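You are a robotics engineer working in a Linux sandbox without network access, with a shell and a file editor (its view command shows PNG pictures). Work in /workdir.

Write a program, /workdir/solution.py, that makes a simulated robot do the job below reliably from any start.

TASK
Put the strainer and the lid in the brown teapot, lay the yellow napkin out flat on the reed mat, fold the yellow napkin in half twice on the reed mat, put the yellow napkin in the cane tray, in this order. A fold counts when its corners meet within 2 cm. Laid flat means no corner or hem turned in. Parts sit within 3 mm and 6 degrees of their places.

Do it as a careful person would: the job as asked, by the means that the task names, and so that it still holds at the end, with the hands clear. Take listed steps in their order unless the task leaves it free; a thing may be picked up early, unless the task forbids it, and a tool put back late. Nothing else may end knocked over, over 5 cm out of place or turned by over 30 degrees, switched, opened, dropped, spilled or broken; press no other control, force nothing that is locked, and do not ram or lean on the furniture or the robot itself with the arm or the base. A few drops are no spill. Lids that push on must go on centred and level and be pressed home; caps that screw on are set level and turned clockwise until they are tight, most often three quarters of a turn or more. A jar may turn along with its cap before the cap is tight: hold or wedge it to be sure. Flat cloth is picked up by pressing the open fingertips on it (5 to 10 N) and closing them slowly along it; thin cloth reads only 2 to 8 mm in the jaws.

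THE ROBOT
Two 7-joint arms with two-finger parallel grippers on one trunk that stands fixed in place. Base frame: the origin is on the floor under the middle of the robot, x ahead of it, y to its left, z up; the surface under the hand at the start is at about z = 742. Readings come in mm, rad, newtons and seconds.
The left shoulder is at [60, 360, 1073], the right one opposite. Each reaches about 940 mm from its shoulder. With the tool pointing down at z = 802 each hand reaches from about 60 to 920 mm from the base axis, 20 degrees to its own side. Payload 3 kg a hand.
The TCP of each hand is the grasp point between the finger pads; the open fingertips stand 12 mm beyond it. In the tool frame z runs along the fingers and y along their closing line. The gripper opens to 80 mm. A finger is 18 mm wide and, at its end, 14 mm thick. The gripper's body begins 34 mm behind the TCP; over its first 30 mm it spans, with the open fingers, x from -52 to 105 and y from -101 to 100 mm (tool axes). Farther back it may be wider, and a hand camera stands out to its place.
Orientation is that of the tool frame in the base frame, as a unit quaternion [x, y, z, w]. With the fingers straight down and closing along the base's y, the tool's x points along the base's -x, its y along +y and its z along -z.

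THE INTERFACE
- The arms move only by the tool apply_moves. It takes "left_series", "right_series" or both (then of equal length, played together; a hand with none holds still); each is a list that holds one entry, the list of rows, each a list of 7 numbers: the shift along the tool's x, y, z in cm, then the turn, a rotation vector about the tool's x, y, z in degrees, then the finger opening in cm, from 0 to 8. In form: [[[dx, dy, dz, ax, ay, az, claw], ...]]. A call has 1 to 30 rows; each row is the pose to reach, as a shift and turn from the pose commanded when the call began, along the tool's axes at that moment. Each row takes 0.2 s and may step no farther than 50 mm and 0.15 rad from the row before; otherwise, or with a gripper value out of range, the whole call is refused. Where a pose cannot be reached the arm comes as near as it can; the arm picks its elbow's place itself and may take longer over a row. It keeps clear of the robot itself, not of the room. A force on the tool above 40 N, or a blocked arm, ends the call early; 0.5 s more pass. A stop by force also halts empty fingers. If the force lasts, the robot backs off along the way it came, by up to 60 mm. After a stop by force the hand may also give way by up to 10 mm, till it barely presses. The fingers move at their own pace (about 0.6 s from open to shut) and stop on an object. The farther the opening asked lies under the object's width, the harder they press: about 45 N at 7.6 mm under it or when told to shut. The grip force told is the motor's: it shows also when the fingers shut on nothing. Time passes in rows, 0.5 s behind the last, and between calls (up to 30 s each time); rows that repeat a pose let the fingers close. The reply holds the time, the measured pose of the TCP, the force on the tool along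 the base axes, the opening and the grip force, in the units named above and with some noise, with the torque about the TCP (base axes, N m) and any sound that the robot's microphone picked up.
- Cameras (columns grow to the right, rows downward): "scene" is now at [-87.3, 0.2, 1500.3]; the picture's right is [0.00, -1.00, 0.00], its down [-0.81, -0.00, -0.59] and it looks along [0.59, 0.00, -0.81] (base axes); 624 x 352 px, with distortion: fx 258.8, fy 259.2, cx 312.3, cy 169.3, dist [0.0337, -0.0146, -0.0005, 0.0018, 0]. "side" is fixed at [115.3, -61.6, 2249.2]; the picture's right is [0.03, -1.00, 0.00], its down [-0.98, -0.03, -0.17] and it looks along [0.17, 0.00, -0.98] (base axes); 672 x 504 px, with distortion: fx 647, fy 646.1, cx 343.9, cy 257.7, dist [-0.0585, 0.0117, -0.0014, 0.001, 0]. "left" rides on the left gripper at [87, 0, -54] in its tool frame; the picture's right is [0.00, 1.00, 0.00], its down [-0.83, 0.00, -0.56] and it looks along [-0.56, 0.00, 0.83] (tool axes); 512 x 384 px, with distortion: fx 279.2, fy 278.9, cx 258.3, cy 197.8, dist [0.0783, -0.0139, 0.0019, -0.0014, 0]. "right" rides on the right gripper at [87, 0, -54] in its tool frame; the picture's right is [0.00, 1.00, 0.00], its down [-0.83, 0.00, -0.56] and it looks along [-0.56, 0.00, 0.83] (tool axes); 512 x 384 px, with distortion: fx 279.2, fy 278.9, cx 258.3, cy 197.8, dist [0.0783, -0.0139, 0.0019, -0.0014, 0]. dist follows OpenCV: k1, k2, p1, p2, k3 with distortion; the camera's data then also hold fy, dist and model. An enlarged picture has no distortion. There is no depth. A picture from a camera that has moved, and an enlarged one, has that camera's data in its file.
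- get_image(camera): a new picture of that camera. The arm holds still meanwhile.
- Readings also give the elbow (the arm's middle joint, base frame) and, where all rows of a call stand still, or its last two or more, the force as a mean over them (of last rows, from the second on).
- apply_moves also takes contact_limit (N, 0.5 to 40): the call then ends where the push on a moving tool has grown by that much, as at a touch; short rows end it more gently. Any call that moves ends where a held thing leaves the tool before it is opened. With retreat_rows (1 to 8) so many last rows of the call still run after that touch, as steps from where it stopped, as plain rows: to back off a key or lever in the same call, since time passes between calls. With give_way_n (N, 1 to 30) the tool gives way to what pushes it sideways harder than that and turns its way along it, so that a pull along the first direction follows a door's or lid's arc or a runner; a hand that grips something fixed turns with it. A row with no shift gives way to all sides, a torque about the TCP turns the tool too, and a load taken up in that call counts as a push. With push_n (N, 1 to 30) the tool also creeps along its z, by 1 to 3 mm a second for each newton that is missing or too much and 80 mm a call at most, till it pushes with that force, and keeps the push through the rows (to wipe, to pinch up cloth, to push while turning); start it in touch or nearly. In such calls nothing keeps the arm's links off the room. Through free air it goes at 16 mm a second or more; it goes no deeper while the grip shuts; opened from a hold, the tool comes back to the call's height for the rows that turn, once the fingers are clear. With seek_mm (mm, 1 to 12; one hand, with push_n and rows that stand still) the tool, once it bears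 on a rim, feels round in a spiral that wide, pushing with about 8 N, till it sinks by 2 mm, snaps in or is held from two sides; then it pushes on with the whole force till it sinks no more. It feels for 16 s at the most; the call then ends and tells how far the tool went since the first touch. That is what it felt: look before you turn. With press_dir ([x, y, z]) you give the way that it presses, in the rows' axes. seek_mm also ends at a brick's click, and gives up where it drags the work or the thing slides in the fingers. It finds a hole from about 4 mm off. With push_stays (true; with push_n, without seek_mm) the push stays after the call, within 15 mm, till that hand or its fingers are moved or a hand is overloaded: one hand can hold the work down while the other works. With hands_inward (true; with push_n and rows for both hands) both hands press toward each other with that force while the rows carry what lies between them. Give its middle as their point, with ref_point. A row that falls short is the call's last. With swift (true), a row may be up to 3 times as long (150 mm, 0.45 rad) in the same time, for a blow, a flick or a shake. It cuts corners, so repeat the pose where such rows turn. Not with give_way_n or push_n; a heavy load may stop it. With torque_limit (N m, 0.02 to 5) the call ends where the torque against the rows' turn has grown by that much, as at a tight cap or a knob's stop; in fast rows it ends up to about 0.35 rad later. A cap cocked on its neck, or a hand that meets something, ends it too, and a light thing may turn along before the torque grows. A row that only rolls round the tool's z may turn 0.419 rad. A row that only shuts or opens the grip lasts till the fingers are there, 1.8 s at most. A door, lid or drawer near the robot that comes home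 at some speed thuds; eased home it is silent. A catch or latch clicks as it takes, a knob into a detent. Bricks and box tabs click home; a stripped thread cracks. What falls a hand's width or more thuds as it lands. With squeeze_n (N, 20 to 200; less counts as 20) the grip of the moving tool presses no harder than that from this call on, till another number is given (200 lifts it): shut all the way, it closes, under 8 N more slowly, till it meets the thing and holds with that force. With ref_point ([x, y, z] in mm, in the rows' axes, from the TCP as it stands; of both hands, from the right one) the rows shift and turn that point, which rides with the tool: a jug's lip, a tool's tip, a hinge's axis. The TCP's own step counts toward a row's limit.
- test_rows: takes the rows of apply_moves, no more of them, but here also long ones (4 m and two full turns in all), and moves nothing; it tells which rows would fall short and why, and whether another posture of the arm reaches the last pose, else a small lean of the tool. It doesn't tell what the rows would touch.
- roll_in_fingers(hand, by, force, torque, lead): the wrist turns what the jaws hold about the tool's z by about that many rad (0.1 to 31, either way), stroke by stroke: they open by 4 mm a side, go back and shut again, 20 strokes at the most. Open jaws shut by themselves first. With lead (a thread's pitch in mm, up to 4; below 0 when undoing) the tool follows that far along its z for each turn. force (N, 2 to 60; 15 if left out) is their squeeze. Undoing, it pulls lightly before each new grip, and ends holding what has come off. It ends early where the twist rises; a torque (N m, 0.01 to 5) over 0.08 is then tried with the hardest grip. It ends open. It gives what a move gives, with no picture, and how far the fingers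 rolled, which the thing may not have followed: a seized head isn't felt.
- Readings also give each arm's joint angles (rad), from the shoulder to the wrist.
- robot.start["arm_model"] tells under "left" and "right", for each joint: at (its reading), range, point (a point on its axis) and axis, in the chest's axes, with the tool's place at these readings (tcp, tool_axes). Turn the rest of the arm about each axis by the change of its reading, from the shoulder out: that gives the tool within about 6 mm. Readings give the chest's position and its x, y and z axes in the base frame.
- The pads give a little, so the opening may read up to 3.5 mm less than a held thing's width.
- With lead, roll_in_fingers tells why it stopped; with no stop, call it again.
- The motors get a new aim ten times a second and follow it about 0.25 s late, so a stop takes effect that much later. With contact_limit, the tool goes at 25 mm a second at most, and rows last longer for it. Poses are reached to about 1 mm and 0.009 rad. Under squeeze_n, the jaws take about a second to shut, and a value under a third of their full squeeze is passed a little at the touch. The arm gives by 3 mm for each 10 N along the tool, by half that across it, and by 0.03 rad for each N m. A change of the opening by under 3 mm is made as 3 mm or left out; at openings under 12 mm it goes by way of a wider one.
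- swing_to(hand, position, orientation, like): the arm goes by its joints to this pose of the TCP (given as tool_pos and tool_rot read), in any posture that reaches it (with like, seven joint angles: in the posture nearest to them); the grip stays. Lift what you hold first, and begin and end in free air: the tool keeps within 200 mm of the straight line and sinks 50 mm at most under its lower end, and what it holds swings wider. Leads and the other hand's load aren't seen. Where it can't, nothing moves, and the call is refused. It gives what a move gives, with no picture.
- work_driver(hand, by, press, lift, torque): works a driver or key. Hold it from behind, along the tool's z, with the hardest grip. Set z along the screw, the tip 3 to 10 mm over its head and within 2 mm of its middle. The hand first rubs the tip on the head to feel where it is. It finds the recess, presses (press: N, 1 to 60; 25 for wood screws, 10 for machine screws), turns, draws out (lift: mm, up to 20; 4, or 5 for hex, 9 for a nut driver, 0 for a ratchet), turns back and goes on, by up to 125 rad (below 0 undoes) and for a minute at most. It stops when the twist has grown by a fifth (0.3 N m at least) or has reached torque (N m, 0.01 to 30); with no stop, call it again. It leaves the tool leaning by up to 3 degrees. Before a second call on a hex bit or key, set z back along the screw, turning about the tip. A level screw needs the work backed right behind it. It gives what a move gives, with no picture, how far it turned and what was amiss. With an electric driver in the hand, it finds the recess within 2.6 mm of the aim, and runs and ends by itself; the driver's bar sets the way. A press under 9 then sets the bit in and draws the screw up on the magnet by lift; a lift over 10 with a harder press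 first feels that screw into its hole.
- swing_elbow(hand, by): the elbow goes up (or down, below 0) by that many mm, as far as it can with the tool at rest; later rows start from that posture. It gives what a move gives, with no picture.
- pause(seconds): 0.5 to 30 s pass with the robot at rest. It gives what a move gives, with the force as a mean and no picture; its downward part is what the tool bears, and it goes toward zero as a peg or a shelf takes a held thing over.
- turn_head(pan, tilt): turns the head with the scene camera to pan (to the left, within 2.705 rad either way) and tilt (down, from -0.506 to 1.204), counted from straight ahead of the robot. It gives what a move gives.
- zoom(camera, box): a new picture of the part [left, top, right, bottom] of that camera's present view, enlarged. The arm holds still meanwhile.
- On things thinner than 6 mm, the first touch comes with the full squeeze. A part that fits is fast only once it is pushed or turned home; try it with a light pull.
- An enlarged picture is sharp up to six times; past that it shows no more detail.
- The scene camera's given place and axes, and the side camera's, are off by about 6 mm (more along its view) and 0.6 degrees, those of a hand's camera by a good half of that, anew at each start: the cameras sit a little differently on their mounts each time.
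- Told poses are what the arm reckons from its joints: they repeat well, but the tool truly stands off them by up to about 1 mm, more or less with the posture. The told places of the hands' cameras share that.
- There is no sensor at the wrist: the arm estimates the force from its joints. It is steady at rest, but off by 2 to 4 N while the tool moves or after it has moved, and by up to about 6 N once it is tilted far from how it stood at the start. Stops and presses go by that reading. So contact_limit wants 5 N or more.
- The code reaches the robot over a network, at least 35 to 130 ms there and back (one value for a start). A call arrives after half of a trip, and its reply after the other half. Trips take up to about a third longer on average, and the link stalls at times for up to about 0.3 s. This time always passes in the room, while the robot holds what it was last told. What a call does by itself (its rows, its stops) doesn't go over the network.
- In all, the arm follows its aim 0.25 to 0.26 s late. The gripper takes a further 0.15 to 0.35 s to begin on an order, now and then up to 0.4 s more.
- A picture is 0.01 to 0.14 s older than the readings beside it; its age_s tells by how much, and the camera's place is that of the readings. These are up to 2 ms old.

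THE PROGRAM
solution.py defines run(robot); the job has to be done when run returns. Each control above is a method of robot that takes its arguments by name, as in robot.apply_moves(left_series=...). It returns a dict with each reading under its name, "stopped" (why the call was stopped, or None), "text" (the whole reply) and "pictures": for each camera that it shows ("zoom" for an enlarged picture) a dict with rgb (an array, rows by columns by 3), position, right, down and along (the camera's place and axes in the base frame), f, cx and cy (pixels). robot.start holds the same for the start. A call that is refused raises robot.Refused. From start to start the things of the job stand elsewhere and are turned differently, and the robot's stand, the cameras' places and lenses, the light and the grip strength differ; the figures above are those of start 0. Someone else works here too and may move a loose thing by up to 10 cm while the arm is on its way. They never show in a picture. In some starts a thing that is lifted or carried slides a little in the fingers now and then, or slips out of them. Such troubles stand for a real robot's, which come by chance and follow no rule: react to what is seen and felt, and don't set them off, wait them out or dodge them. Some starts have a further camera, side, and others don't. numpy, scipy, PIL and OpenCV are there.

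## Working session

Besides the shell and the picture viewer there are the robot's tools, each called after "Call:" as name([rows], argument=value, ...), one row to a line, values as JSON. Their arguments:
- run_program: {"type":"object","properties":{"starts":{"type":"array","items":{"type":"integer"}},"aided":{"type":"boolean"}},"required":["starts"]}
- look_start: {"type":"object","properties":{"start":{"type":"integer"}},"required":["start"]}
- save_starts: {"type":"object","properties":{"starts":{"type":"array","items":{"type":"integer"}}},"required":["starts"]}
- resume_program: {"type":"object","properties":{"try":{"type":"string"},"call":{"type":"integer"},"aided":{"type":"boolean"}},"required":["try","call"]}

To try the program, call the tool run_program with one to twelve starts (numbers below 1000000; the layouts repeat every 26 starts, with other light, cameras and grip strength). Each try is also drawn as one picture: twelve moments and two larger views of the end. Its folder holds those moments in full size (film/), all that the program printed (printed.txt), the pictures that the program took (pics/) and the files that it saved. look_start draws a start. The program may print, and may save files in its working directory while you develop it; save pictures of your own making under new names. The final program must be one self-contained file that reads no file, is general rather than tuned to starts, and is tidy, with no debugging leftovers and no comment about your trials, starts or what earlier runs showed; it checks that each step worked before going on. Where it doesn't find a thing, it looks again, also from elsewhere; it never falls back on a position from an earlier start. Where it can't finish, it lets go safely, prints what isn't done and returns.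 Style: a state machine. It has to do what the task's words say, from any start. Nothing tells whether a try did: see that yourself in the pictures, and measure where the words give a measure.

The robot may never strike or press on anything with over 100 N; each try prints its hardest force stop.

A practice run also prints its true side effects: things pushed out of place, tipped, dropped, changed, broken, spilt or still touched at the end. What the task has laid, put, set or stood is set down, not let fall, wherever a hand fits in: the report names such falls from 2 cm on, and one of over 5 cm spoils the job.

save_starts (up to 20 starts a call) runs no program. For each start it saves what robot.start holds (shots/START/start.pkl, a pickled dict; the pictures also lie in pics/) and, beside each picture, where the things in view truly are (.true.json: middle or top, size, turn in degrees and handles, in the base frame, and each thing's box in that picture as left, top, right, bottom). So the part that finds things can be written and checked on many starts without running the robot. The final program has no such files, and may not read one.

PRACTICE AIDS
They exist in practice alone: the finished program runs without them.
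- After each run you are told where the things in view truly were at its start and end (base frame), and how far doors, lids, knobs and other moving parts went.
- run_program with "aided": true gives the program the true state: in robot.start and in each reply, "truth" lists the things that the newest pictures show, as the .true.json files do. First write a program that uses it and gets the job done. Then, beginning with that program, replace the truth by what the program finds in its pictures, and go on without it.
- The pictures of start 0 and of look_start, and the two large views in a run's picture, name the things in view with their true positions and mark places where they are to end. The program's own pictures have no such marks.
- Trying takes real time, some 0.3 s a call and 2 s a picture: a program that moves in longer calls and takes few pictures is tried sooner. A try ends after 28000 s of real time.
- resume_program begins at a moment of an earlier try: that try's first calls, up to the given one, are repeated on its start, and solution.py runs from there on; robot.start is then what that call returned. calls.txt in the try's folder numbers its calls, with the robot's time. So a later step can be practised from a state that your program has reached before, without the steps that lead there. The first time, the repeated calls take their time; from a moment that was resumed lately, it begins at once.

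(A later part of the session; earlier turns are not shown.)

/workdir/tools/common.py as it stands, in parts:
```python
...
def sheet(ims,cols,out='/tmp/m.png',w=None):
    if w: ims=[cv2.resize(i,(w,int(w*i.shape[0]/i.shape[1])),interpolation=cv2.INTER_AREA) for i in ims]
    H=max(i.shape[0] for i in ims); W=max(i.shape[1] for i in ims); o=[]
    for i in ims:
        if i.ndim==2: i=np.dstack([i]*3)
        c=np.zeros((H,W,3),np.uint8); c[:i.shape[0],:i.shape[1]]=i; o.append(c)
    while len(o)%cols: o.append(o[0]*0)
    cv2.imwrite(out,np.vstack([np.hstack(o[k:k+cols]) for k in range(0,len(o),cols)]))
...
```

```bash
cd /workdir; for f in dev/d_log.py dev/d_draw.py dev/d_resume.py dev/t1.py dev/x2.py dev/x3.py dev/x4.py dev/x5.py dev/e6.py tools/b.sh tools/common.py tools/fake.py tools/ex.py tools/rows.py tools/plans.py; do echo "#### $f"; if [ $f = dev/e6.py ]; then tail -25 $f; else cat $f; fi; done
```

```text
#### dev/d_log.py
import os, time, pickle, re, json
np.set_printoptions(precision=1, suppress=True, linewidth=200)
T0=time.time(); LOG=open('log.txt','a'); START=int((re.findall(r'start(\d+)',os.getcwd()) or [0])[-1])
TRUTH={}; NCALL=[0]; NOW=[0.]
def log(*a):
    print(f'[{NCALL[0]} {NOW[0]:.0f}s {time.time()-T0:.0f}]',*a,file=LOG,flush=True)
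def note_truth(r):
    for t in r.get('truth',[]): TRUTH[t['name']]=t
_call=Arms.call
def _logged(self,name,**a):
    NCALL[0]+=1
    t0=NOW[0]; q0=self.reading.get(a.get('hand','')+'_joint angles')
    try: r=_call(self,name,**a)
    except Exception as e: log('   REFUSED',name,str(e)[:200]); raise
    note_truth(r); NOW[0]=r.get('t',NOW[0])
    if name=='swing_to': log('   SWING',a['hand'],f'{NOW[0]-t0:.1f}s',np.array(q0),np.array(r[a['hand']+'_joint angles']))
    if r.get('stopped'): log('   STOP',name,r['stopped'][:150])
    if name=='apply_moves' and ('short' in r['text'] or 'sound' in r['text']): log('   TEXT',[l[:200] for l in r['text'].split('\n') if 'short' in l or 'sound' in l])
    return r
Arms.call=_logged
def state(arms,tag,hands=HANDS):
    n=TRUTH.get('yellow napkin')
    log(tag,*[f"{h[0].upper()} {arms.pose(h)[0]} F{arms.force(h)} o{arms.opening(h)} g{arms.grip(h)}" for h in hands])
_clear=Arms.clear
def _clear2(self,ways):
    NCALL[0]+=1; keep=self.robot; got=[]
    class P:
        def test_rows(_,**k): got.append(keep.test_rows(**k)); return got[0]
    self.robot=P()
    try: ok=_clear(self,ways)
    finally: self.robot=keep
    if not ok or NCALL[0]<20: log('   TEST',ok,got[0]['text'][:230].replace('\n',' | '))
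    return ok
Arms.clear=_clear2
def truth_text():
    n=TRUTH.get('yellow napkin'); return f"open {n['lies_open']} {np.array(n['own_corners'],int).tolist()}" if n else ''
#### dev/d_draw.py
def draw_outline(o,truth=None,marks=(),text=''):
    im=o.plan.rgb[:,:,::-1].copy(); px=lambda p: np.round(o.plan.pixels(p)).astype(np.int32); labels=[]
    if o.found:
        for c in o.corners:
            if c.checked>0.03:
                for l in c.legs: cv2.polylines(im,[px(l)],False,(255,0,0),2)
            cv2.circle(im,tuple(px(c.tip).tolist()),7,(255,0,255) if c.checked>0.03 else (0,0,0),2 if c.checked>0.03 else 1)
            if c.checked>0: labels.append((px(c.tip),f'{c.checked*100:.0f}'))
    if truth:
        for t in truth['own_corners']: cv2.circle(im,tuple(px(t).tolist()),3,(0,0,255) if t[2]<749 else (255,255,255),-1)
    for m in marks: cv2.drawMarker(im,tuple(px(m).tolist()),(0,0,0),cv2.MARKER_CROSS,12,2)
    im=np.ascontiguousarray(im[::-1,::-1]); cv2.putText(im,text,(4,im.shape[0]-8),0,0.8,(255,255,255),2)
    for p,t in labels: cv2.putText(im,t,(int(im.shape[1]-p[0])+8,int(im.shape[0]-p[1])),0,0.7,(255,255,255),2)
    return im
#### dev/d_resume.py
def resumed(robot):
    try: st=pickle.load(open(f'/workdir/shots/{START}/start.pkl','rb'))
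    except Exception as e: log('no shots',e); raise
    note_truth(robot.start); r=robot.pause(seconds=0.5); note_truth(r)
    for k in ('arm_model','chest position'): r.setdefault(k,st[k])
    r['pictures']=st['pictures']
    for f in __import__('glob').glob(f'/workdir/shots/{START}/pics/*.true.json'):
        d=json.load(open(f))
        for t in (d if isinstance(d,list) else d.get('things',d)): TRUTH.setdefault(t['name'],t)
    class R:
        start=r; Refused=robot.Refused
        def __getattr__(s,n): return getattr(robot,n)
    return R()
def which():
    L=open('/workdir/dev/queue.txt').read().split('\n'); open('/workdir/dev/queue.txt','w').write('\n'.join(L[1:])); log('EXP',L[0]); return L[0]
def snap(arms,tag,P,r=230,cam='scene'):
    if not hasattr(arms,'sv'): arms.sv=View(arms.call('get_image',camera='scene')['pictures']['scene'])
    v=arms.sv; u=v.pixels(P); r=r*v.focal[0]/((P-v.position)@v.axes[2])
    box=np.clip([u[0]-r,u[1]-r*.75,u[0]+r,u[1]+r*.75],0,[*v.size,*v.size])
    z=arms.call('zoom',camera=cam,box=[int(x) for x in box])['pictures']['zoom']['rgb']
    cv2.imwrite(f'snap{NCALL[0]:03d}_{tag}.png',z[:,:,::-1]); log(tag,truth_text())
#### dev/t1.py
MAT=742.
def C(n): t=TRUTH[n]; return np.array(t.get('centre') or t['top'])
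def tt(*names): return [(TRUTH[n]['centre'],TRUTH[n]['tilt'],TRUTH[n]['foot_top_z']) for n in names if n in TRUTH]
def shot(arms,h,tag,P=None,r=50):
    rep=arms.call('get_image',camera=h); pic=rep['pictures'][h]; d=dict(pic=pic,tag=tag)
    if h!='scene': d['pose']=arms.pose(h)
    if P is not None:
        v=View(pic); u=v.pixels(P); r=r*v.focal[0]/((P-v.position)@v.axes[2])
        box=np.clip([u[0]-r*4/3,u[1]-r,u[0]+r*4/3,u[1]+r],0,[*v.size,*v.size])
        if box[2]-box[0]>10 and box[3]-box[1]>10:
            d['zoom']=arms.call('zoom',camera=h,box=[int(x) for x in box])['pictures']['zoom']; cv2.imwrite(f'snap{NCALL[0]:03d}_{tag}.png',d['zoom']['rgb'][:,:,::-1])
    else: cv2.imwrite(f'snap{NCALL[0]:03d}_{tag}.png',pic['rgb'][:,:,::-1])
    d['truth']=dict(TRUTH); pickle.dump(d,open(f'shot{NCALL[0]:03d}_{tag}.pkl','wb'))
PARK={'left':To(at([560,470],960),tool(-30),80),'right':To(at([470,-640],960),tool(30),80)}
def over(arms,h,c,yaw,z=1170):
    R=tool(yaw,-24); p=at(c,z)-R@[87,0,-54]; return To(p,R,80)
def run(robot):
    note_truth(robot.start); arms=Arms(robot); mat=C('reed mat')[:2]; S,L,P='teapot strainer','brown teapot lid','brown teapot'
    arms.move({'left':[To(at([480,620],1000),tool(0))],'right':[To(at([420,-680],1000),tool(0))]}); shot(arms,'scene','scene')
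    shot(arms,'scene','scenezoom',at(mat+[60,50],742),420)
    c=np.clip(mat,[450,-150],[620,100])
    for h in HANDS:
        k='right' if h=='left' else 'left'
        ok=arms.move({h:[over(arms,h,c+[0,SIDE[h]*70],0)],k:[PARK[k]]}); arms.unwind(h); shot(arms,h,'matA'+h)
        ok2=arms.move({h:[over(arms,h,c+[60,-SIDE[h]*10],-SIDE[h]*165,1130)]}); shot(arms,h,'matB'+h); log('calib',h,ok,ok2)
        arms.move({h:[PARK[h] if h=='left' else over(arms,h,mat+[-10,-350],0,1100)]}); arms.unwind(h)
    shot(arms,'right','tray'); pot=C(P)
    arms.move({'right':[To(at(pot,900),tool(0))]}); shot(arms,'right','pot',at(pot,815),60)
    spot=np.clip([580,0],mat-150,mat+150)
    for name,zg,w in ((S,799.,80),(L,772.,44)):
        q=C(name)[:2]; h='left'; b=arms.bearing(h,q)
        t=next((t for t in range(0,41,2) if arms.spare(h,at(q,zg),tool(b,t))>=-4),40); yaw=b if t==0 else b-180; R=tool(yaw,-t); log(name,q,'tilt',t)
        g=at(q,zg)
        if t: g=at(q,zg-6)-R[:,2]*(6 if name==S else 7)+R[:,0]*(0 if name==S else 4*t/40)
        arms.move({'right':[PARK['right']],h:[To(g-R[:,2]*75+[0,0,50],R,w),To(g-R[:,2]*75)]}); shot(arms,h,'pick'+name[-3:],C(name),50)
        ok=arms.move({h:[To(g-R[:,2]*20),To(g,step=12)]}); state(arms,f'at {ok}',[h]); arms.move({h:[To(claw=0),To()]},squeeze_n=25); state(arms,'shut',[h]); log(tt(name))
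        up=np.array([0,0,14.]); e=g+at(spot-q,2)
        arms.move({h:[To(g+up+at(unit(spot-q)*6,0),step=10)]}); shot(arms,h,'held'+name[-3:]); log(tt(name))
        other=[C(n) for n in (S,L) if n!=name and C(n)[2]<790]; nap=C('yellow napkin')
        hi=np.array([0,0,70.])
        arms.move({h:[To(g+hi+at(unit(spot-q)*25,0)),To(e+hi),To(e+[0,0,8],step=25)]}); log(tt(name))
        arms.move({h:[To(e-[0,0,4],step=4)]},contact_limit=5); state(arms,'put',[h]); log('dz',arms.pose(h)[0][2]-e[2],tt(name))
        arms.move({h:[To(claw=w),To(),To(e-R[:,2]*60),To(e+[0,60,140])]}); log(tt(name)); h='right'; q=C(name)[:2]; R=tool(0); g=at(q,zg+2)
        arms.move({'left':[PARK['left']],h:[To(g+[0,0,120],R,w),To(g+[0,0,75])]}); arms.unwind(h); shot(arms,h,'mat'+name[-3:],C(name),50)
        arms.move({h:[To(g+[0,0,20]),To(g,step=12),To(claw=0),To()]},squeeze_n=25); state(arms,'shut',[h])
        pot=C(P)[:2]; off=np.array([(0,0),(2.5,0),(0,4),(-4,3)][START%4]); zb=825+zg+2-742
        arms.move({h:[To(at(q,zb+30)),To(at(pot+[35,0],970))]}); shot(arms,h,'potwith'+name[-3:],at(pot,825),60); shot(arms,h,'inhand'+name[-3:],arms.pose(h)[0]-[0,0,18],45)
        arms.move({h:[To(at(pot+off,zb+25)),To(at(pot+off,zb+6),step=15)]}); shot(arms,h,'above'+name[-3:],at(pot,835),60); log('off',off,tt(name,P))
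        arms.move({h:[To(at(pot+off,zb-62),step=10)]},contact_limit=6); state(arms,'touch',[h]); log('sunk',zb-arms.pose(h)[0][2],tt(name,P))
        r=arms.call('apply_moves',right_series=[[[0,0,0,0,0,0,0]]*3],push_n=8,seek_mm=6); arms.aim[h]=arms.pose(h); log(r['text'][:600].replace('\n',' | ')); state(arms,'seek',[h]); log('sunk',zb-arms.pose(h)[0][2],tt(name,P))
        arms.move({h:[To(claw=w),To(),To(at(pot,910),step=25)]}); shot(arms,h,'done'+name[-3:],at(pot,830),60); log('END',tt(name,P))
#### dev/x2.py
def probe(j,h,q,yaw,w,mode,F,tilt=0,layers=2):
    arms=j.arms; z=j.touch(q,tilt)+1.5*(layers-1); R=tool(yaw,tilt); t=NOW[0]
    arms.move({h:[To(at(q,z+30),R,w),To(at(q,z+3),step=14)]})
    f0=arms.force(h)[2]
    if mode=='pos':
        arms.move({h:[To(at(q,z-F*.3),step=3)]}); f1=arms.force(h)[2]; z1=arms.pose(h)[0][2]
        arms.move({h:[To(claw=0),To()]})
    elif mode=='slow':
        arms.move({h:[To(at(q,z-F*.3),step=3)]}); f1=arms.force(h)[2]; z1=arms.pose(h)[0][2]
        arms.move({h:[To(claw=c) for c in np.linspace(w,0,int(w/4)+1)[1:]]})
    else:
        arms.move({h:[To(),To(),To(),To(),To()]+[To(claw=c) for c in np.linspace(w,0,int(w/5)+1)[1:]]+[To(),To()]},push_n=F); f1=arms.force(h)[2]; z1=arms.pose(h)[0][2]
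    a=(arms.opening(h),arms.grip(h),arms.force(h)[2])
    arms.move({h:[To(at(q,z+22),claw=0,step=8)]},rest=2)
    log('PROBE',q.round(),yaw,w,mode,F,'f0',f0,'f1',f1,'dz',round(z1-z,1),a,'->',arms.opening(h),arms.grip(h),f'{NOW[0]-t:.1f}s',truth_text())
    v=View(arms.call('get_image',camera=h)['pictures'][h]); u=v.pixels(at(q,z))
    im=arms.call('zoom',camera=h,box=[int(u[0]-130),int(u[1]-110),int(u[0]+130),min(384,int(u[1]+85))])['pictures']['zoom']['rgb']; cv2.imwrite(f'snap{NCALL[0]:03d}_{mode}{F}w{w}o{arms.opening(h)}.png',im[:,:,::-1])
    arms.move({h:[To(at(q,z-0.5),step=8),To(claw=min(80,w+8)),To(),To(),To(at(q,z+30))]})
def run(robot):
    j=Job(resumed(robot)); j.layers=0; a=eval(which()); arms=j.arms
    C=np.array(TRUTH['yellow napkin']['own_corners'])[:,:2]; r,l=C[:2].mean(0),C[2:].mean(0)
    arms.move({'left':[To(at([520,450],1000),tool(0))],'right':[To(at([520,-100],900),tool(0))]})
    for f,inset,yaw,w,mode,F in a:
        C=np.array(TRUTH['yellow napkin']['own_corners'])[:,:2]; r,l=C[:2].mean(0),C[2:].mean(0)
        probe(j,'right',r+(l-r)*f+[inset,0],yaw,w,mode,F)
    j.c=(r+l)/2+[70,0]; j.see()
#### dev/x3.py
def hsnap(arms,h,tag):
    im=arms.call('get_image',camera=h)['pictures'][h]['rgb']; cv2.imwrite(f'snap{NCALL[0]:03d}_{tag}.png',im[:,:,::-1]); log(tag,arms.opening(h),arms.grip(h),truth_text())
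def run(robot):
    j=Job(resumed(robot)); j.layers=0; a=eval(which()); arms=j.arms; h='right'
    C=np.array(TRUTH['yellow napkin']['own_corners'])[:,:2]; r,l=C[:2].mean(0),C[2:].mean(0); u=unit(l-r)
    m=(r+l)/2-across(u)*a['inset']; R=tool(heading(u)-90); z=j.touch(m,0)+1.5
    arms.move({'left':[To(at([480,330],900),tool(-90,35))],h:[To(at(m,z+90),R,a['w']),To(at(m,z+30)),To(at(m,z+3),step=14)]})
    for F in a['F']:
        w=a['w']; arms.move({h:[To()]*5+[To(claw=c) for c in np.linspace(w,0,int(w/5)+1)[1:]]+[To(),To()]},push_n=F); log(F,arms.force(h),arms.opening(h),arms.pose(h)[0][2]-z)
        arms.move({h:[To(at(m,z+2),claw=0,step=3),To(),To(at(m,z+22),step=8)]},rest=2); hsnap(arms,h,'pinched')
        if arms.opening(h)>2.5: break
        arms.move({h:[To(at(m,z-0.5),step=8),To(claw=80),To(),To(),To(at(m,z+12),step=6),To(claw=w),To(at(m,z+2),step=6)]})
    d=-u; end=m+d*60; x0=end-d*220; half=145
    arms.move({h:[To(at(m,MAT+half+26),step=25),To(at(x0,MAT+half+26),step=30)]},rest=1); snap(arms,'hang',at(x0,820))
    arms.move({h:[To(at(x0+d*80,MAT+half-18),step=35),To(at(x0+d*155,MAT+half*.5),step=35),To(at(end-d*12,MAT+30),step=35),To(at(end,MAT+21),step=8)]}); snap(arms,'laid',at(end,760))
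    arms.move({h:[To(claw=24),To(),To(at(end,MAT+120),step=25)]}); snap(arms,'let go',at(end,760),120)
    j.c=end-d*50; o=j.see()
    arms.move({'left':[To(at([480,330],1000),tool(0))],h:[To(at(end,MAT+120),R,60),To(at(end,MAT+50))]}); hsnap(arms,h,'above')
    arms.move({h:[To(at(end,MAT+21),step=12),To(claw=0),To()]}); arms.move({h:[To(at(end-d*10,MAT+45),step=12)]},rest=1); hsnap(arms,h,'regrip')
    t=j.mat+[-18-45+a['inset']-72,-350]; R=tool(0); e=t+[0,-48]; s=e+[0,170]
    arms.move({h:[To(at(end-d*70,MAT+half+50),step=30),To(at(s,MAT+half+50),R,step=35),To(at(s-[0,40],MAT+half+5),step=30),To(at(e+[0,60],MAT+85),step=30),To(at(e+[0,8],MAT+36),step=30),To(at(e,MAT+24),step=8)]})
    snap(arms,'in tray',at(e,760))
    arms.move({h:[To(claw=24),To(),To(at(e+[0,0],MAT+30),step=8),To(at(e+[0,-25],MAT+32),step=10),To(at(e+[0,-25],MAT+120),step=25),To(at(e+[100,-150],MAT+300))]})
    snap(arms,'end',at(t,760),200)
#### dev/x4.py
def push(j,pts,by,dz=-0.6,step=25):
    arms=j.arms; G={h:Grip(q,-SIDE[h]*90,0,60,0) for h,q in pts.items()}
    j.hover(G); z=MAT+1.5+12+dz
    arms.move({h:[To(at(q,z),step=3),To(at(q+by,z),step=step),To(at(q+by,z+30))] for h,q in pts.items()})
def run(robot):
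    j=Job(resumed(robot)); j.layers=0; a=eval(which()); arms=j.arms
    o=j.see(); Q=o.quad(); Q=np.roll(Q,-int(np.argmin(Q@[1,1])),0)   # near right, far right, far left, near left
    if a=='comb':
        by=np.array([j.mat[0]+220+75-Q[1][0],0])
        push(j,{'left':Q[2]+[-110,-35],'right':Q[1]+[-110,35]},by); log('out',truth_text())
        j.c=j.c+by; o=j.see()
        push(j,{'left':Q[3]+by+[60,-45],'right':Q[0]+by+[60,45]},-by,step=10); j.c=j.c-by; o=j.see()
        G={h:Grip(q,-SIDE[h]*90,0,44,np.zeros(2)) for h,q in zip(HANDS,(Q[3]+[40,-35],Q[0]+[40,35]))}
        j.pinch(G); P={h:G[h].spot+[150,0] for h in G}
        arms.move({h:[To(at(P[h],MAT+360))] for h in G},rest=2); snap(arms,'hang',at((P['left']+P['right'])/2,900))
        for k,(dx,dz,n) in enumerate(((0,140,4),(60,0,4),(120,0,4))):
            S={h:[] for h in G}
            for h in G:
                p,R=arms.aim[h]
                S[h]=arms.rows(h,[(p+(np.array([dx,0,dz]) if i%2==0 else 0),R,0) for i in range(2*n)]+[(p,R,0)]*3)
            t=NOW[0]; r=arms.call('apply_moves',left_series=[S['left']],right_series=[S['right']],swift=True); log('shake',dx,dz,NOW[0]-t,r['stopped'],[arms.opening(h) for h in G])
            snap(arms,f'shaken{dx}-{dz}',at((P['left']+P['right'])/2,900))
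        arms.move({h:[To(at(P[h]+[60,0],MAT+290)),To(at(P[h]+[-20,0],MAT+220),step=38),To(at(P[h]+[-150,0],MAT+70),step=38),To(at(P[h]+[-200,0],MAT+20),step=25),To(claw=40)] for h in G})
        j.c=j.c+[-50,0]; j.see()
#### dev/x5.py
def pair(m,hd,span,tilt,z):
    return {h:(at(m+SIDE[h]*along(hd)*span/2,z),tool(hd+90+SIDE[h]*90,tilt)) for h in HANDS}
def fold(j,m,hd,span,tilt,w,F,hd2,dr,centre,layers):
    arms=j.arms; lift=FINGERTIP*np.cos(np.radians(tilt))+9*np.sin(np.radians(tilt)); z=MAT+1.5*layers+lift
    def go(*stops,claw=None,**o):
        W={h:[] for h in HANDS}
        for (mm,a,sp,zz,step) in stops:
            for h,(p,R) in pair(mm,a,sp,tilt,zz).items(): W[h].append(To(p,R,claw,step))
        return arms.move(W,**o)
    go((m,hd,340,z+110,45),(m,hd,span,z+35,35),(m,hd,span,z+3,14),claw=w); t=NOW[0]
    d=[np.sin(np.radians(tilt)),0,np.cos(np.radians(tilt))]; R=arms.aim['left'][1]; d=(R.T@-UP).tolist()
    arms.move({h:[To()]*5+[To(claw=c) for c in np.linspace(w,0,int(w/6)+1)[1:]]+[To(),To()] for h in HANDS},push_n=F,press_dir=d); state(arms,f'pressed {NOW[0]-t:.1f}')
    go((m,hd,span,z+2,3),(m,hd,span,z+2,3),(m,hd,span,z+22,8),claw=0,rest=2); state(arms,'lifted'); log(truth_text())
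    L=145-w/2+2; top=MAT+lift+L; d=-across(along(hd2))*dr; end=centre+d*(L/2); 
    prof=[(0,25),(40,12),(130,-6),(190,-28),(235,-62),(262,-L+25),(275,-L+8)]; x0=end-d*prof[-1][0]
    n=int(abs(hd2-hd)/8)+1
    go((m,hd,span,top+25,25),*[(m+(x0-m)*f,hd+(hd2-hd)*f,span,top+25,35) for f in np.linspace(0,1,n+1)[1:]],rest=1); snap(arms,'hang',at(x0,820))
    go(*[(x0+d*s,hd2,span,top+dz,35 if s<260 else 15) for s,dz in prof[1:]]); log('laid',truth_text())
    go((end,hd2,span,top-L+8,10),(end,hd2,span,top-L+8,10),(end,hd2,span,top-L+60,20),(end,hd2,340,top,45),claw=24)
    j.c=centre; return end,d
def run(robot):
    j=Job(resumed(robot)); j.layers=0; a=eval(which()); arms=j.arms
    o=j.see(); Q=o.quad(); Q=np.roll(Q,-int(np.argmin(Q@[1,1])),0)
    l,r=(Q[2]+Q[3])/2,(Q[0]+Q[1])/2; centre=np.clip([560,0],j.mat-50,j.mat+50); j.note('fold1',[l,r])
    fold(j,(l+r)/2,heading(l-r),dist(l,r)-46,0,44,5,a['h1'],a['dir'],centre,1); o=j.see()
    box=cv2.boxPoints(cv2.minAreaRect(o.edge.astype(np.float32))).astype(float); m=box.mean(0)
    sides=sorted([box[1]-box[0],box[2]-box[1]],key=np.linalg.norm); hd=heading(sides[0])%180; span=np.linalg.norm(sides[0])-40; log('box',m,hd,span,np.linalg.norm(sides[1]))
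    arms.move({h:[To(p,R)] for h,(p,R) in pair(m,hd,340,15,880).items()}); ok=[]
    for h2 in (hd,90,(hd+90)/2):
      for t in (5,10,15,20,25,30):
        if arms.clear({h:[pair(m,h2,340,t,880)[h],pair(m,h2,span,t,760)[h]] for h in HANDS}): ok.append((h2,t)); break
    log(ok); j.note('fold2',[m])
    fold(j,m,hd,span,ok[0][1]+3,70,14,90,1,centre,2); j.see()
#### dev/e6.py
        arms.move({h:w[2:] for h,w in W.items()}); log('down',truth_text()); arms.move({h:[To(claw=36)] for h in HANDS}); s.did+=f' h{hk}'
        s.c=(Q[0]+Q[3])/2*.75+(Q[1]+Q[2])/2*.25; return Q
def run(robot):
    j=Job(robot); j.layers=0; stall=0; best=0; var=START%2; dz=(-0.6,0.2)[START//2%2]; sides=0
    while NOW[0]<200:
        o=j.see()
        if o.area>0.86*SIZE**2: break
        stall=0 if o.area>best+2500 else stall+1; best=max(best,o.area); G=None
        if j.it>1 and stall<4:
            for sc,kind,a,b in sorted([(c[0]+j.rng.normal(0,1+25*stall),*c[1:]) for c in j.chords(o)],key=lambda c:-c[0])[:4]:
                G,far=j.grips(o,kind,a,b,var)
                if G: break
        if G: j.note(f'{kind}{var if kind=="side" else ""} L{dist(a,b):.0f}',[g.spot for g in G.values()]); j.lay(G,far,int(kind=='side' and var==1),(35,38)[var] if kind=='side' else 18)
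        else: j.one(o); stall=0; best=0
    else: return
    gaps=lambda o,Q: np.array([dist(c,o.nearest(c)) for c in Q])
    Q=o.quad(); log('gaps',gaps(o,Q),'sides',np.linalg.norm(Q-np.roll(Q,1,0),axis=1))
    j.note(f'iron {dz}',Q); j.iron(o,Q,[0,1,2,3],dz); o=j.see(); Q=o.quad(); g=gaps(o,Q); log('gaps',g,'sides',np.linalg.norm(Q-np.roll(Q,1,0),axis=1))
    if g.max()>11:
        c=Q[g.argmax()]; n=o.nearest(c); d=unit(c-n); j.note('roll',[c])
        j.stroke(o,[(n-d*8,n-d*(2*g.max()+20))],-1.0); o=j.see(); j.note('iron2',[c]); j.stroke(o,[(c-d*(2*g.max()+70),c+d*22)],dz); o=j.see()
    if NOW[0]>230: return
    Q=j.fold1(o,START//4%2)
    if Q is None: return
    o=j.see(); j.layers=1.5; Q=o.quad(); Q=np.roll(Q,-int(np.argmin(Q@[1,1])),0); j.note('iron3',Q); j.iron(o,Q,[0,3],dz); o=j.see()
#### tools/b.sh
#!/bin/bash
cd /workdir/dev; cat p_core.py p_outline.py d_log.py d_draw.py d_job.py d_resume.py $1 > ../solution.py
#### tools/common.py
import sys, glob, pickle, numpy as np, cv2, re
def load(*parts):
    ns={}; exec(compile(''.join(open(f'/workdir/dev/{p}.py').read() for p in parts),'parts','exec'),ns); return ns
def mkview(ns,d):
    v=ns['View'].__new__(ns['View']); v.__dict__.update(d); return v
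def sheet(ims,cols,out='/tmp/m.png',w=None):
    if w: ims=[cv2.resize(i,(w,int(w*i.shape[0]/i.shape[1])),interpolation=cv2.INTER_AREA) for i in ims]
    H=max(i.shape[0] for i in ims); W=max(i.shape[1] for i in ims); o=[]
    for i in ims:
        if i.ndim==2: i=np.dstack([i]*3)
        c=np.zeros((H,W,3),np.uint8); c[:i.shape[0],:i.shape[1]]=i; o.append(c)
    while len(o)%cols: o.append(o[0]*0)
    cv2.imwrite(out,np.vstack([np.hstack(o[k:k+cols]) for k in range(0,len(o),cols)]))
np.set_printoptions(precision=2, suppress=True, linewidth=200)
#### tools/fake.py
# a kinematic stand-in for the robot: catches coding slips before a real run
import sys,pickle,glob,json,os,numpy as np
from scipy.spatial.transform import Rotation
class Refused(Exception): pass
class Fake:
    Refused=Refused
    def __init__(s,start,looks):
        s.start=pickle.load(open(f'/workdir/shots/{start}/start.pkl','rb')); T={}
        for f in glob.glob(f'/workdir/shots/{start}/pics/*.true.json'):
            d=json.load(open(f))
            for t in (d if isinstance(d,list) else d.get('things',d)): T[t['name']]=t
        s.start['truth']=list(T.values()); s.r={k:v for k,v in s.start.items() if k!='pictures'}; s.looks=looks; s.k=0
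    def out(s,**k): return {**s.r,'stopped':None,'text':'',**k}
    def apply_moves(s,left_series=None,right_series=None,**o):
        for h,ser in (('left',left_series),('right',right_series)):
            if not ser: continue
            rows=np.array(ser[0]); assert len(rows)<=30; prev=np.zeros(7)
            for r in rows:
                assert np.linalg.norm(r[:3]-prev[:3])<=5.0*(3 if o.get('swift') else 1),('step',r,prev); assert 0<=r[6]<=8
                assert (Rotation.from_rotvec(prev[3:6],degrees=True).inv()*Rotation.from_rotvec(r[3:6],degrees=True)).magnitude()<=0.15*(3 if o.get('swift') else 1),('turn',r,prev); prev=r
            R=Rotation.from_quat(s.r[h+'_tool_rot']); s.r[h+'_tool_pos']=(np.array(s.r[h+'_tool_pos'])+R.apply(r[:3]*10)).tolist()
            s.r[h+'_tool_rot']=(R*Rotation.from_rotvec(r[3:6],degrees=True)).as_quat().tolist(); s.r[h+'_opening']=max(r[6]*10,2.0)
        s.r['t']=s.r['t']+0.2*len(rows)+0.6
        return s.out()
    def test_rows(s,**k): return {'text':'ok'}
    def swing_to(s,**k): return s.out()
    def pause(s,seconds): return s.out()
    def get_image(s,camera): return s.out(pictures=s.start['pictures'])
    def zoom(s,camera,box):
        if camera!='scene': s.k+=1
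        v=pickle.load(open(s.looks[s.k%len(s.looks)],'rb'))['view']
        return s.out(pictures={'zoom':dict(rgb=v['rgb'],position=v['position'],right=v['axes'][0],down=v['axes'][1],along=v['axes'][2],f=v['focal'][0],cx=v['centre'][0],cy=v['centre'][1])})
if __name__=='__main__':
    st=int(sys.argv[1]); looks=sorted(glob.glob(sys.argv[2])); os.makedirs(f'/tmp/fake_start{st}',exist_ok=True); os.chdir(f'/tmp/fake_start{st}'); open('log.txt','w')
    ns={}; exec(compile(open('/workdir/solution.py').read(),'solution.py','exec'),ns); ns['run'](Fake(st,looks))
#### tools/ex.py
import sys; sys.path.insert(0,'/workdir/tools')
from common import *
# ex.py cols size dir...   looks (as plans) and snaps of the runs, in order
ns=load('p_core'); cols,w=int(sys.argv[1]),int(sys.argv[2]); out=[]
for d0 in sys.argv[3:]:
    d0,_,skip=d0.partition(':'); d0=glob.glob(f'/workdir/runs/{d0}*')[0]; txt=open(d0+'/log.txt').read()
    res={int(m[0]):m[1] for m in re.findall(r'\[(\d+) [^\]]*\] RESULT (.*?) area',txt)}
    fs=sorted(glob.glob(d0+'/look*.pkl')+glob.glob(d0+'/snap*.png'),key=lambda f:int(re.findall(r'(?:look|snap)(\d+)',f)[0]))
    for f in fs[int(skip or 0):]:
        n=int(re.findall(r'(?:look|snap)(\d+)',f)[0])
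        if f.endswith('png'):
            im=cv2.imread(f); h=im.shape[0]; x=(im.shape[1]-h)//2; im=cv2.resize(im[:,x:x+h],(w,w),interpolation=cv2.INTER_AREA); t=f.split('_')[-1][:-4]
        else:
            d=pickle.load(open(f,'rb')); v=mkview(ns,d['view']); T=d['truth']; half=175
            p=ns['Plan'](v,np.array(T['centre']),np.array([half,half]),743,2*half/w); im=np.clip(p.rgb[:,:,::-1]*(190/np.percentile(p.rgb,97)),0,255).astype(np.uint8)
            for t in T['own_corners']: cv2.circle(im,tuple(np.int32(p.pixels(t)).tolist()),2,(0,0,255) if t[2]<747 else (255,255,255),-1)
            im=np.ascontiguousarray(im[::-1,::-1])[:w,:w]; t=f"{res.get(n,n)} {T['lies_open']}"
        im=np.ascontiguousarray(im); cv2.putText(im,d0.split('/')[-1].replace('_start',':')+' '+t,(3,13),0,0.45,(0,0,0),2); out.append(im)
sheet(out,cols)
#### tools/rows.py
import sys, glob, cv2, numpy as np, re
# rows.py out run pattern size maxcols [starts...]
out,run,pat,w,mc=sys.argv[1],sys.argv[2],sys.argv[3],int(sys.argv[4]),int(sys.argv[5]); only=sys.argv[6:]
rows=[]
for d in sorted(glob.glob(f'runs/{run}_*'),key=lambda d:int(re.findall(r'start(\d+)',d)[0])):
    s=re.findall(r'start(\d+)',d)[0]
    if only and s not in only: continue
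    fs=sorted(glob.glob(d+'/'+pat))
    for k in range(0,len(fs),mc):
        r=np.zeros((w,w*mc,3),np.uint8)
        for i,f in enumerate(fs[k:k+mc]):
            im=cv2.imread(f); sc=w/max(im.shape[:2]); im=cv2.resize(im,None,fx=sc,fy=sc,interpolation=cv2.INTER_AREA)[:w,:w]
            r[:im.shape[0],i*w:i*w+im.shape[1]]=im; cv2.putText(r,s+':'+f.split('/')[-1][:-4],(i*w+2,12),0,0.42,(255,255,255),1)
        rows.append(r)
cv2.imwrite(out,np.vstack(rows))
#### tools/plans.py
import sys; sys.path.insert(0,'/workdir/tools')
from common import *
# plans.py run cols half scale start:index,index ...
ns=load('p_core'); run,cols,half,sc=sys.argv[1],int(sys.argv[2]),int(sys.argv[3]),float(sys.argv[4]); out=[]
for a in sys.argv[5:]:
    s,idx=a.split(':'); d0=f'/workdir/runs/{run}_start{s}'; fs=sorted(glob.glob(d0+'/look*.pkl'))
    res={int(m[0]):m[1] for m in re.findall(r'\[(\d+) [^\]]*\] RESULT (.*?) area',open(d0+'/log.txt').read())}
    fs=[f for f in fs if int(re.findall(r'look(\d+)',f)[0]) in res] or fs
    for i in (range(len(fs)) if idx=='' else map(int,idx.split(','))):
        d=pickle.load(open(fs[i],'rb')); v=mkview(ns,d['view']); T=d['truth']
        p=ns['Plan'](v,np.array(T['centre']),np.array([half,half]),743,1/sc); im=np.clip(p.rgb[:,:,::-1]*(190/np.percentile(p.rgb,97)),0,255).astype(np.uint8)
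        for t in T['own_corners']: cv2.circle(im,tuple(np.int32(p.pixels(t)).tolist()),2,(0,0,255) if t[2]<747 else (255,255,255),-1)
        im=np.ascontiguousarray(im[::-1,::-1]); n=int(re.findall(r'look(\d+)',fs[i])[0])
        cv2.putText(im,f"{s}:{i} {res.get(n,n)} {T['lies_open']}",(3,13),0,0.5,(0,0,0),2); out.append(im)
sheet(out,cols)
```

```bash
cd /workdir; ls runs/016_start25 runs/016_start25/* | head -120; cat runs/016_start25/log.txt | head -60
```

```text
runs/016_start25/calls.txt
runs/016_start25/film.png
runs/016_start25/log.txt
runs/016_start25/printed.txt
runs/016_start25/shot002_scene.pkl
runs/016_start25/shot004_scenezoom.pkl
runs/016_start25/shot006_matAleft.pkl
runs/016_start25/shot008_matBleft.pkl
runs/016_start25/shot011_matAright.pkl
runs/016_start25/shot013_matBright.pkl
runs/016_start25/shot015_tray.pkl
runs/016_start25/shot018_pot.pkl
runs/016_start25/shot021_pickner.pkl
runs/016_start25/shot025_heldner.pkl
runs/016_start25/shot031_matner.pkl
runs/016_start25/shot035_potwithner.pkl
runs/016_start25/shot037_inhandner.pkl
runs/016_start25/shot040_abovener.pkl
runs/016_start25/shot045_donener.pkl
runs/016_start25/shot048_picklid.pkl
runs/016_start25/shot052_heldlid.pkl
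runs/016_start25/shot058_matlid.pkl
runs/016_start25/shot062_potwithlid.pkl
runs/016_start25/shot064_inhandlid.pkl
runs/016_start25/shot067_abovelid.pkl
runs/016_start25/shot072_donelid.pkl
runs/016_start25/snap002_scene.png
runs/016_start25/snap004_scenezoom.png
runs/016_start25/snap006_matAleft.png
runs/016_start25/snap008_matBleft.png
runs/016_start25/snap011_matAright.png
runs/016_start25/snap013_matBright.png
runs/016_start25/snap015_tray.png
runs/016_start25/snap018_pot.png
runs/016_start25/snap021_pickner.png
runs/016_start25/snap025_heldner.png
runs/016_start25/snap031_matner.png
runs/016_start25/snap035_potwithner.png
runs/016_start25/snap037_inhandner.png
runs/016_start25/snap040_abovener.png
runs/016_start25/snap045_donener.png
runs/016_start25/snap048_picklid.png
runs/016_start25/snap052_heldlid.png
runs/016_start25/snap058_matlid.png
runs/016_start25/snap062_potwithlid.png
runs/016_start25/snap064_inhandlid.png
runs/016_start25/snap067_abovelid.png
runs/016_start25/snap072_donelid.png
runs/016_start25/solution.py

runs/016_start25:
calls.txt
film
film.png
log.txt
pics
printed.txt
shot002_scene.pkl
shot004_scenezoom.pkl
shot006_matAleft.pkl
shot008_matBleft.pkl
shot011_matAright.pkl
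shot013_matBright.pkl
shot015_tray.pkl
shot018_pot.pkl
shot021_pickner.pkl
shot025_heldner.pkl
shot031_matner.pkl
shot035_potwithner.pkl
shot037_inhandner.pkl
shot040_abovener.pkl
shot045_donener.pkl
shot048_picklid.pkl
shot052_heldlid.pkl
shot058_matlid.pkl
shot062_potwithlid.pkl
shot064_inhandlid.pkl
shot067_abovelid.pkl
shot072_donelid.pkl
snap002_scene.png
snap004_scenezoom.png
snap006_matAleft.png
snap008_matBleft.png
snap011_matAright.png
snap013_matBright.png
snap015_tray.png
snap018_pot.png
snap021_pickner.png
snap025_heldner.png
snap031_matner.png
snap035_potwithner.png
snap037_inhandner.png
snap040_abovener.png
snap045_donener.png
snap048_picklid.png
snap052_heldlid.png
snap058_matlid.png
snap062_potwithlid.png
snap064_inhandlid.png
snap067_abovelid.png
snap072_donelid.png
solution.py

runs/016_start25/film:
00_0s.png
01_3s.png
02_8s.png
03_15s.png
04_31s.png
05_38s.png
06_55s.png
07_77s.png
08_93s.png
09_103s.png
10_130s.png
11_133s.png

runs/016_start25/pics:
000_left.json
000_left.png
[5 7s 14]    TEXT ['left hand out of reach, approached as far as the arm can: row 16 (row 16: the arm is stretched; short by 32.0 mm and 0.017 rad)']
[7 8s 17]    TEXT ['left hand out of reach, approached as far as the arm can: row 1 (row 1: the arm is stretched; short by 7.0 mm and 0.105 rad)']
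[8 8s 19] calib left False False
[13 19s 35] calib right False True
[18 26s 46] teapot strainer [794.  28.] tilt 4
[22 33s 58] at True L [792.3  27.3 798.8] F[ 1.9 -0.7 -1. ] o80.0 g0.1
[23 35s 61] shut L [793.3  27.5 798.6] F[ 2.3 -0.2 -1. ] o57.6 g24.5
[23 35s 61] [([795.0, 27.0, 769.0], 0, [740.0, 797.0])]
[25 36s 64] [([789.0, 24.0, 782.0], 0, [753.0, 811.0])]
[26 38s 69] [([579.0, -120.0, 780.0], 0, [751.0, 808.0])]
[27 40s 72]    STOP apply_moves stopped in row 3 (left hand): the force on the tool changed by as much as was asked; the commanded pose now lies on the row's line, as far along as th
[27 40s 72] put L [ 578.  -119.8  800.4] F[1.1 0.  1.1] o57.6 g24.9
[27 40s 72] dz -0.5853843015589746 [([579.0, -120.0, 771.0], 0, [742.0, 799.0])]
[28 42s 75] [([579.0, -120.0, 770.0], 0, [742.0, 799.0])]
[32 51s 86] shut R [ 579.2 -121.6  800.3] F[0.8 0.  1.4] o57.4 g25.0
[40 56s 104] off [2.5 0. ] [([773.0, -621.0, 861.0], 0, [832.0, 889.0]), ([770.0, -620.0, 785.0], 0, [745.0, 825.0])]
[41 60s 110]    STOP apply_moves stopped in row 7 (right hand): the force on the tool changed by as much as was asked; the commanded pose now lies on the row's line, as far along as t
[41 60s 110] touch R [ 772.2 -621.6  838.1] F[1.2 1.  1.6] o57.4 g25.1
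[41 60s 110] sunk 45.89999999999998 [([772.0, -621.0, 809.0], 0, [780.0, 837.0]), ([772.0, -620.0, 785.0], 0, [745.0, 825.0])]
[42 77s 164] t: 76.8 | left_tool_pos: [558.9, 471.0, 958.2] | left_tool_rot: [0.258, 0.966, -0.002, 0.0] | left_ft_force: [0.0, -0.3, 0.5] | left_mean force: [0.88, 0.12, 0.28] | left_ft_torque: [-0.11, 0.05, 0.16] | left_opening: 79.6 | left_grasp_force: 0.0 | left_joint angles: [-0.251, 0.049, 0.031, 2.325, 0.002, 0.77, -0.742] | left_elbow: [156.1, 382.0, 1385.0] | right_tool_pos: [778.4, -622.5, 838.2] | right_tool_rot: [-0.001, 1.0, 0.001, 0.0] | right_ft_force: [-0.8, 5.9, 9.6] | right_mean force: [0.32, 0.75, 9.18] | right_ft_torque: [-0.08, 0.12, 0.04] | right_opening: 57.4 | right_grasp_force: 25.0 | right_joint angles: [-0.382, 0
[42 77s 164] seek R [ 778.4 -622.5  838.2] F[-0.8  5.9  9.6] o57.4 g25.0
[42 77s 164] sunk 45.799999999999955 [([779.0, -622.0, 809.0], 0, [780.0, 837.0]), ([777.0, -619.0, 785.0], 0, [745.0, 825.0])]
[45 79s 170] END [([778.0, -622.0, 808.0], 0, [780.0, 837.0]), ([777.0, -619.0, 785.0], 0, [745.0, 825.0])]
[45 79s 170] brown teapot lid [895.  57.] tilt 40
[49 87s 182] at True L [893.8  58.2 773.3] F[ 0.1  1.3 -0.6] o43.6 g0.1
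[50 89s 185] shut L [893.9  58.4 773.2] F[ 0.1  1.7 -0.3] o17.0 g22.0
[50 89s 185] [([895.0, 58.0, 757.0], 0, [740.0, 773.0])]
[52 90s 188] [([890.0, 55.0, 770.0], 0, [754.0, 787.0])]
[53 93s 194] [([581.0, -120.0, 768.0], 0, [751.0, 784.0])]
[54 95s 197]    STOP apply_moves stopped in row 3 (left hand): the force on the tool changed by as much as was asked; the commanded pose now lies on the row's line, as far along as th
[54 95s 197] put L [ 579.5 -119.4  775.1] F[0.1 0.7 3.1] o17.0 g22.3
[54 95s 197] dz -0.8334615405789236 [([581.0, -120.0, 759.0], 0, [742.0, 775.0])]
[55 97s 200] [([580.0, -120.0, 758.0], 0, [742.0, 775.0])]
[59 106s 213] shut R [ 579.3 -122.5  770.5] F[-1.1 -0.1  8.5] o17.2 g21.8
[67 112s 229] off [2.5 0. ] [([780.0, -621.0, 847.0], 0, [830.0, 863.0]), ([777.0, -619.0, 785.0], 0, [745.0, 825.0])]
[68 113s 232]    STOP apply_moves stopped in row 2 (right hand): the force on the tool changed by as much as was asked; the commanded pose now lies on the row's line, as far along as t
[68 113s 232] touch R [ 777.6 -620.7  858.2] F[-0.2  1.2  3.7] o17.2 g21.6
[68 113s 232] sunk -1.2000000000000455 [([780.0, -621.0, 847.0], 0, [830.0, 863.0]), ([777.0, -619.0, 785.0], 0, [745.0, 825.0])]
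[69 130s 286] t: 130.2 | left_tool_pos: [558.5, 470.3, 960.1] | left_tool_rot: [0.258, 0.966, -0.001, 0.0] | left_ft_force: [0.7, -0.1, 1.0] | left_mean force: [0.74, -0.94, 0.77] | left_ft_torque: [0.12, 0.17, 0.24] | left_opening: 80.0 | left_grasp_force: 0.0 | left_joint angles: [0.061, 0.044, -0.278, 2.328, 0.019, 0.771, -0.752] | left_elbow: [153.9, 376.8, 1385.1] | right_tool_pos: [773.7, -624.8, 858.5] | right_tool_rot: [-0.022, 1.0, -0.003, 0.004] | right_ft_force: [6.1, 0.6, 9.1] | right_mean force: [-0.37, 1.05, 9.5] | right_ft_torque: [-0.07, 0.08, 0.05] | right_opening: 17.2 | right_grasp_force: 21.8 | right_joint angles: [-0.49
[69 130s 286] seek R [ 773.7 -624.8  858.5] F[6.1 0.6 9.1] o17.2 g21.8
[69 130s 286] sunk -1.5 [([776.0, -624.0, 847.0], 1, [830.0, 864.0]), ([780.0, -621.0, 785.0], 1, [744.0, 826.0])]
[72 133s 295] END [([777.0, -624.0, 846.0], 0, [830.0, 863.0]), ([780.0, -622.0, 785.0], 0, [745.0, 825.0])]
```

```bash
cd /workdir; cat > /tmp/a.py <<'E'
import sys; sys.path.insert(0,'/workdir/tools')
from common import *
fs=sorted(glob.glob('runs/016_start25/snap*.png'))
ims=[]
for f in fs:
    im=cv2.resize(cv2.imread(f),(384,288),interpolation=cv2.INTER_AREA); cv2.putText(im,f.split('_')[-1][:-4],(3,14),0,0.55,(255,255,255),2); ims.append(im)
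sheet(ims,5)
E
python3 /tmp/a.py; cat shots/3/pics/000_scene.true.json | head -c 3000
```

```text
{"time_s": 0.0, "things": [{"name": "teapot strainer", "centre": [745.0, 172.0, 768.0], "size": [59.0, 59.0, 57.0], "yaw": 36.0, "tilt": 0, "foot_top_z": [740.0, 797.0], "box": [221, 130, 239, 151]}, {"name": "brown teapot lid", "centre": [713.0, 301.0, 756.0], "size": [60.0, 60.0, 33.0], "yaw": 14.0, "tilt": 0, "foot_top_z": [740.0, 773.0], "box": [186, 149, 203, 162]}, {"name": "yellow napkin", "centre": [530.0, 237.0, 762.0], "corners": [[513.0, 318.0, 748.0], [446.0, 222.0, 744.0], [521.0, 137.0, 749.0], [651.0, 236.0, 741.0]], "top_z": 803.0, "own_corners": [[446.0, 222.0, 744.0], [519.0, 162.0, 741.0], [651.0, 236.0, 741.0], [490.0, 254.0, 777.0]], "lies_open": 0.23, "box": [179, 167, 241, 218]}, {"name": "reed mat", "top": [615.0, -120.0, 742.0], "size": [440.0, 440.0], "yaw": 0.0}, {"name": "tea tray", "top": [597.0, -470.0, 745.0], "size": [206.0, 346.0], "yaw": -90.0}, {"name": "brown teapot", "centre": [720.0, -470.0, 785.0], "size": [180.0, 106.0, 80.0], "yaw": -90.0, "tilt": 0, "foot_top_z": [745.0, 825.0], "box": [385, 111, 432, 140]}, {"name": "cane tray", "centre": [597.0, -470.0, 751.0], "size": [220.0, 360.0, 22.0], "yaw": -90.0, "tilt": 0, "foot_top_z": [740.0, 762.0], "box": [375, 119, 472, 201]}]}
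```

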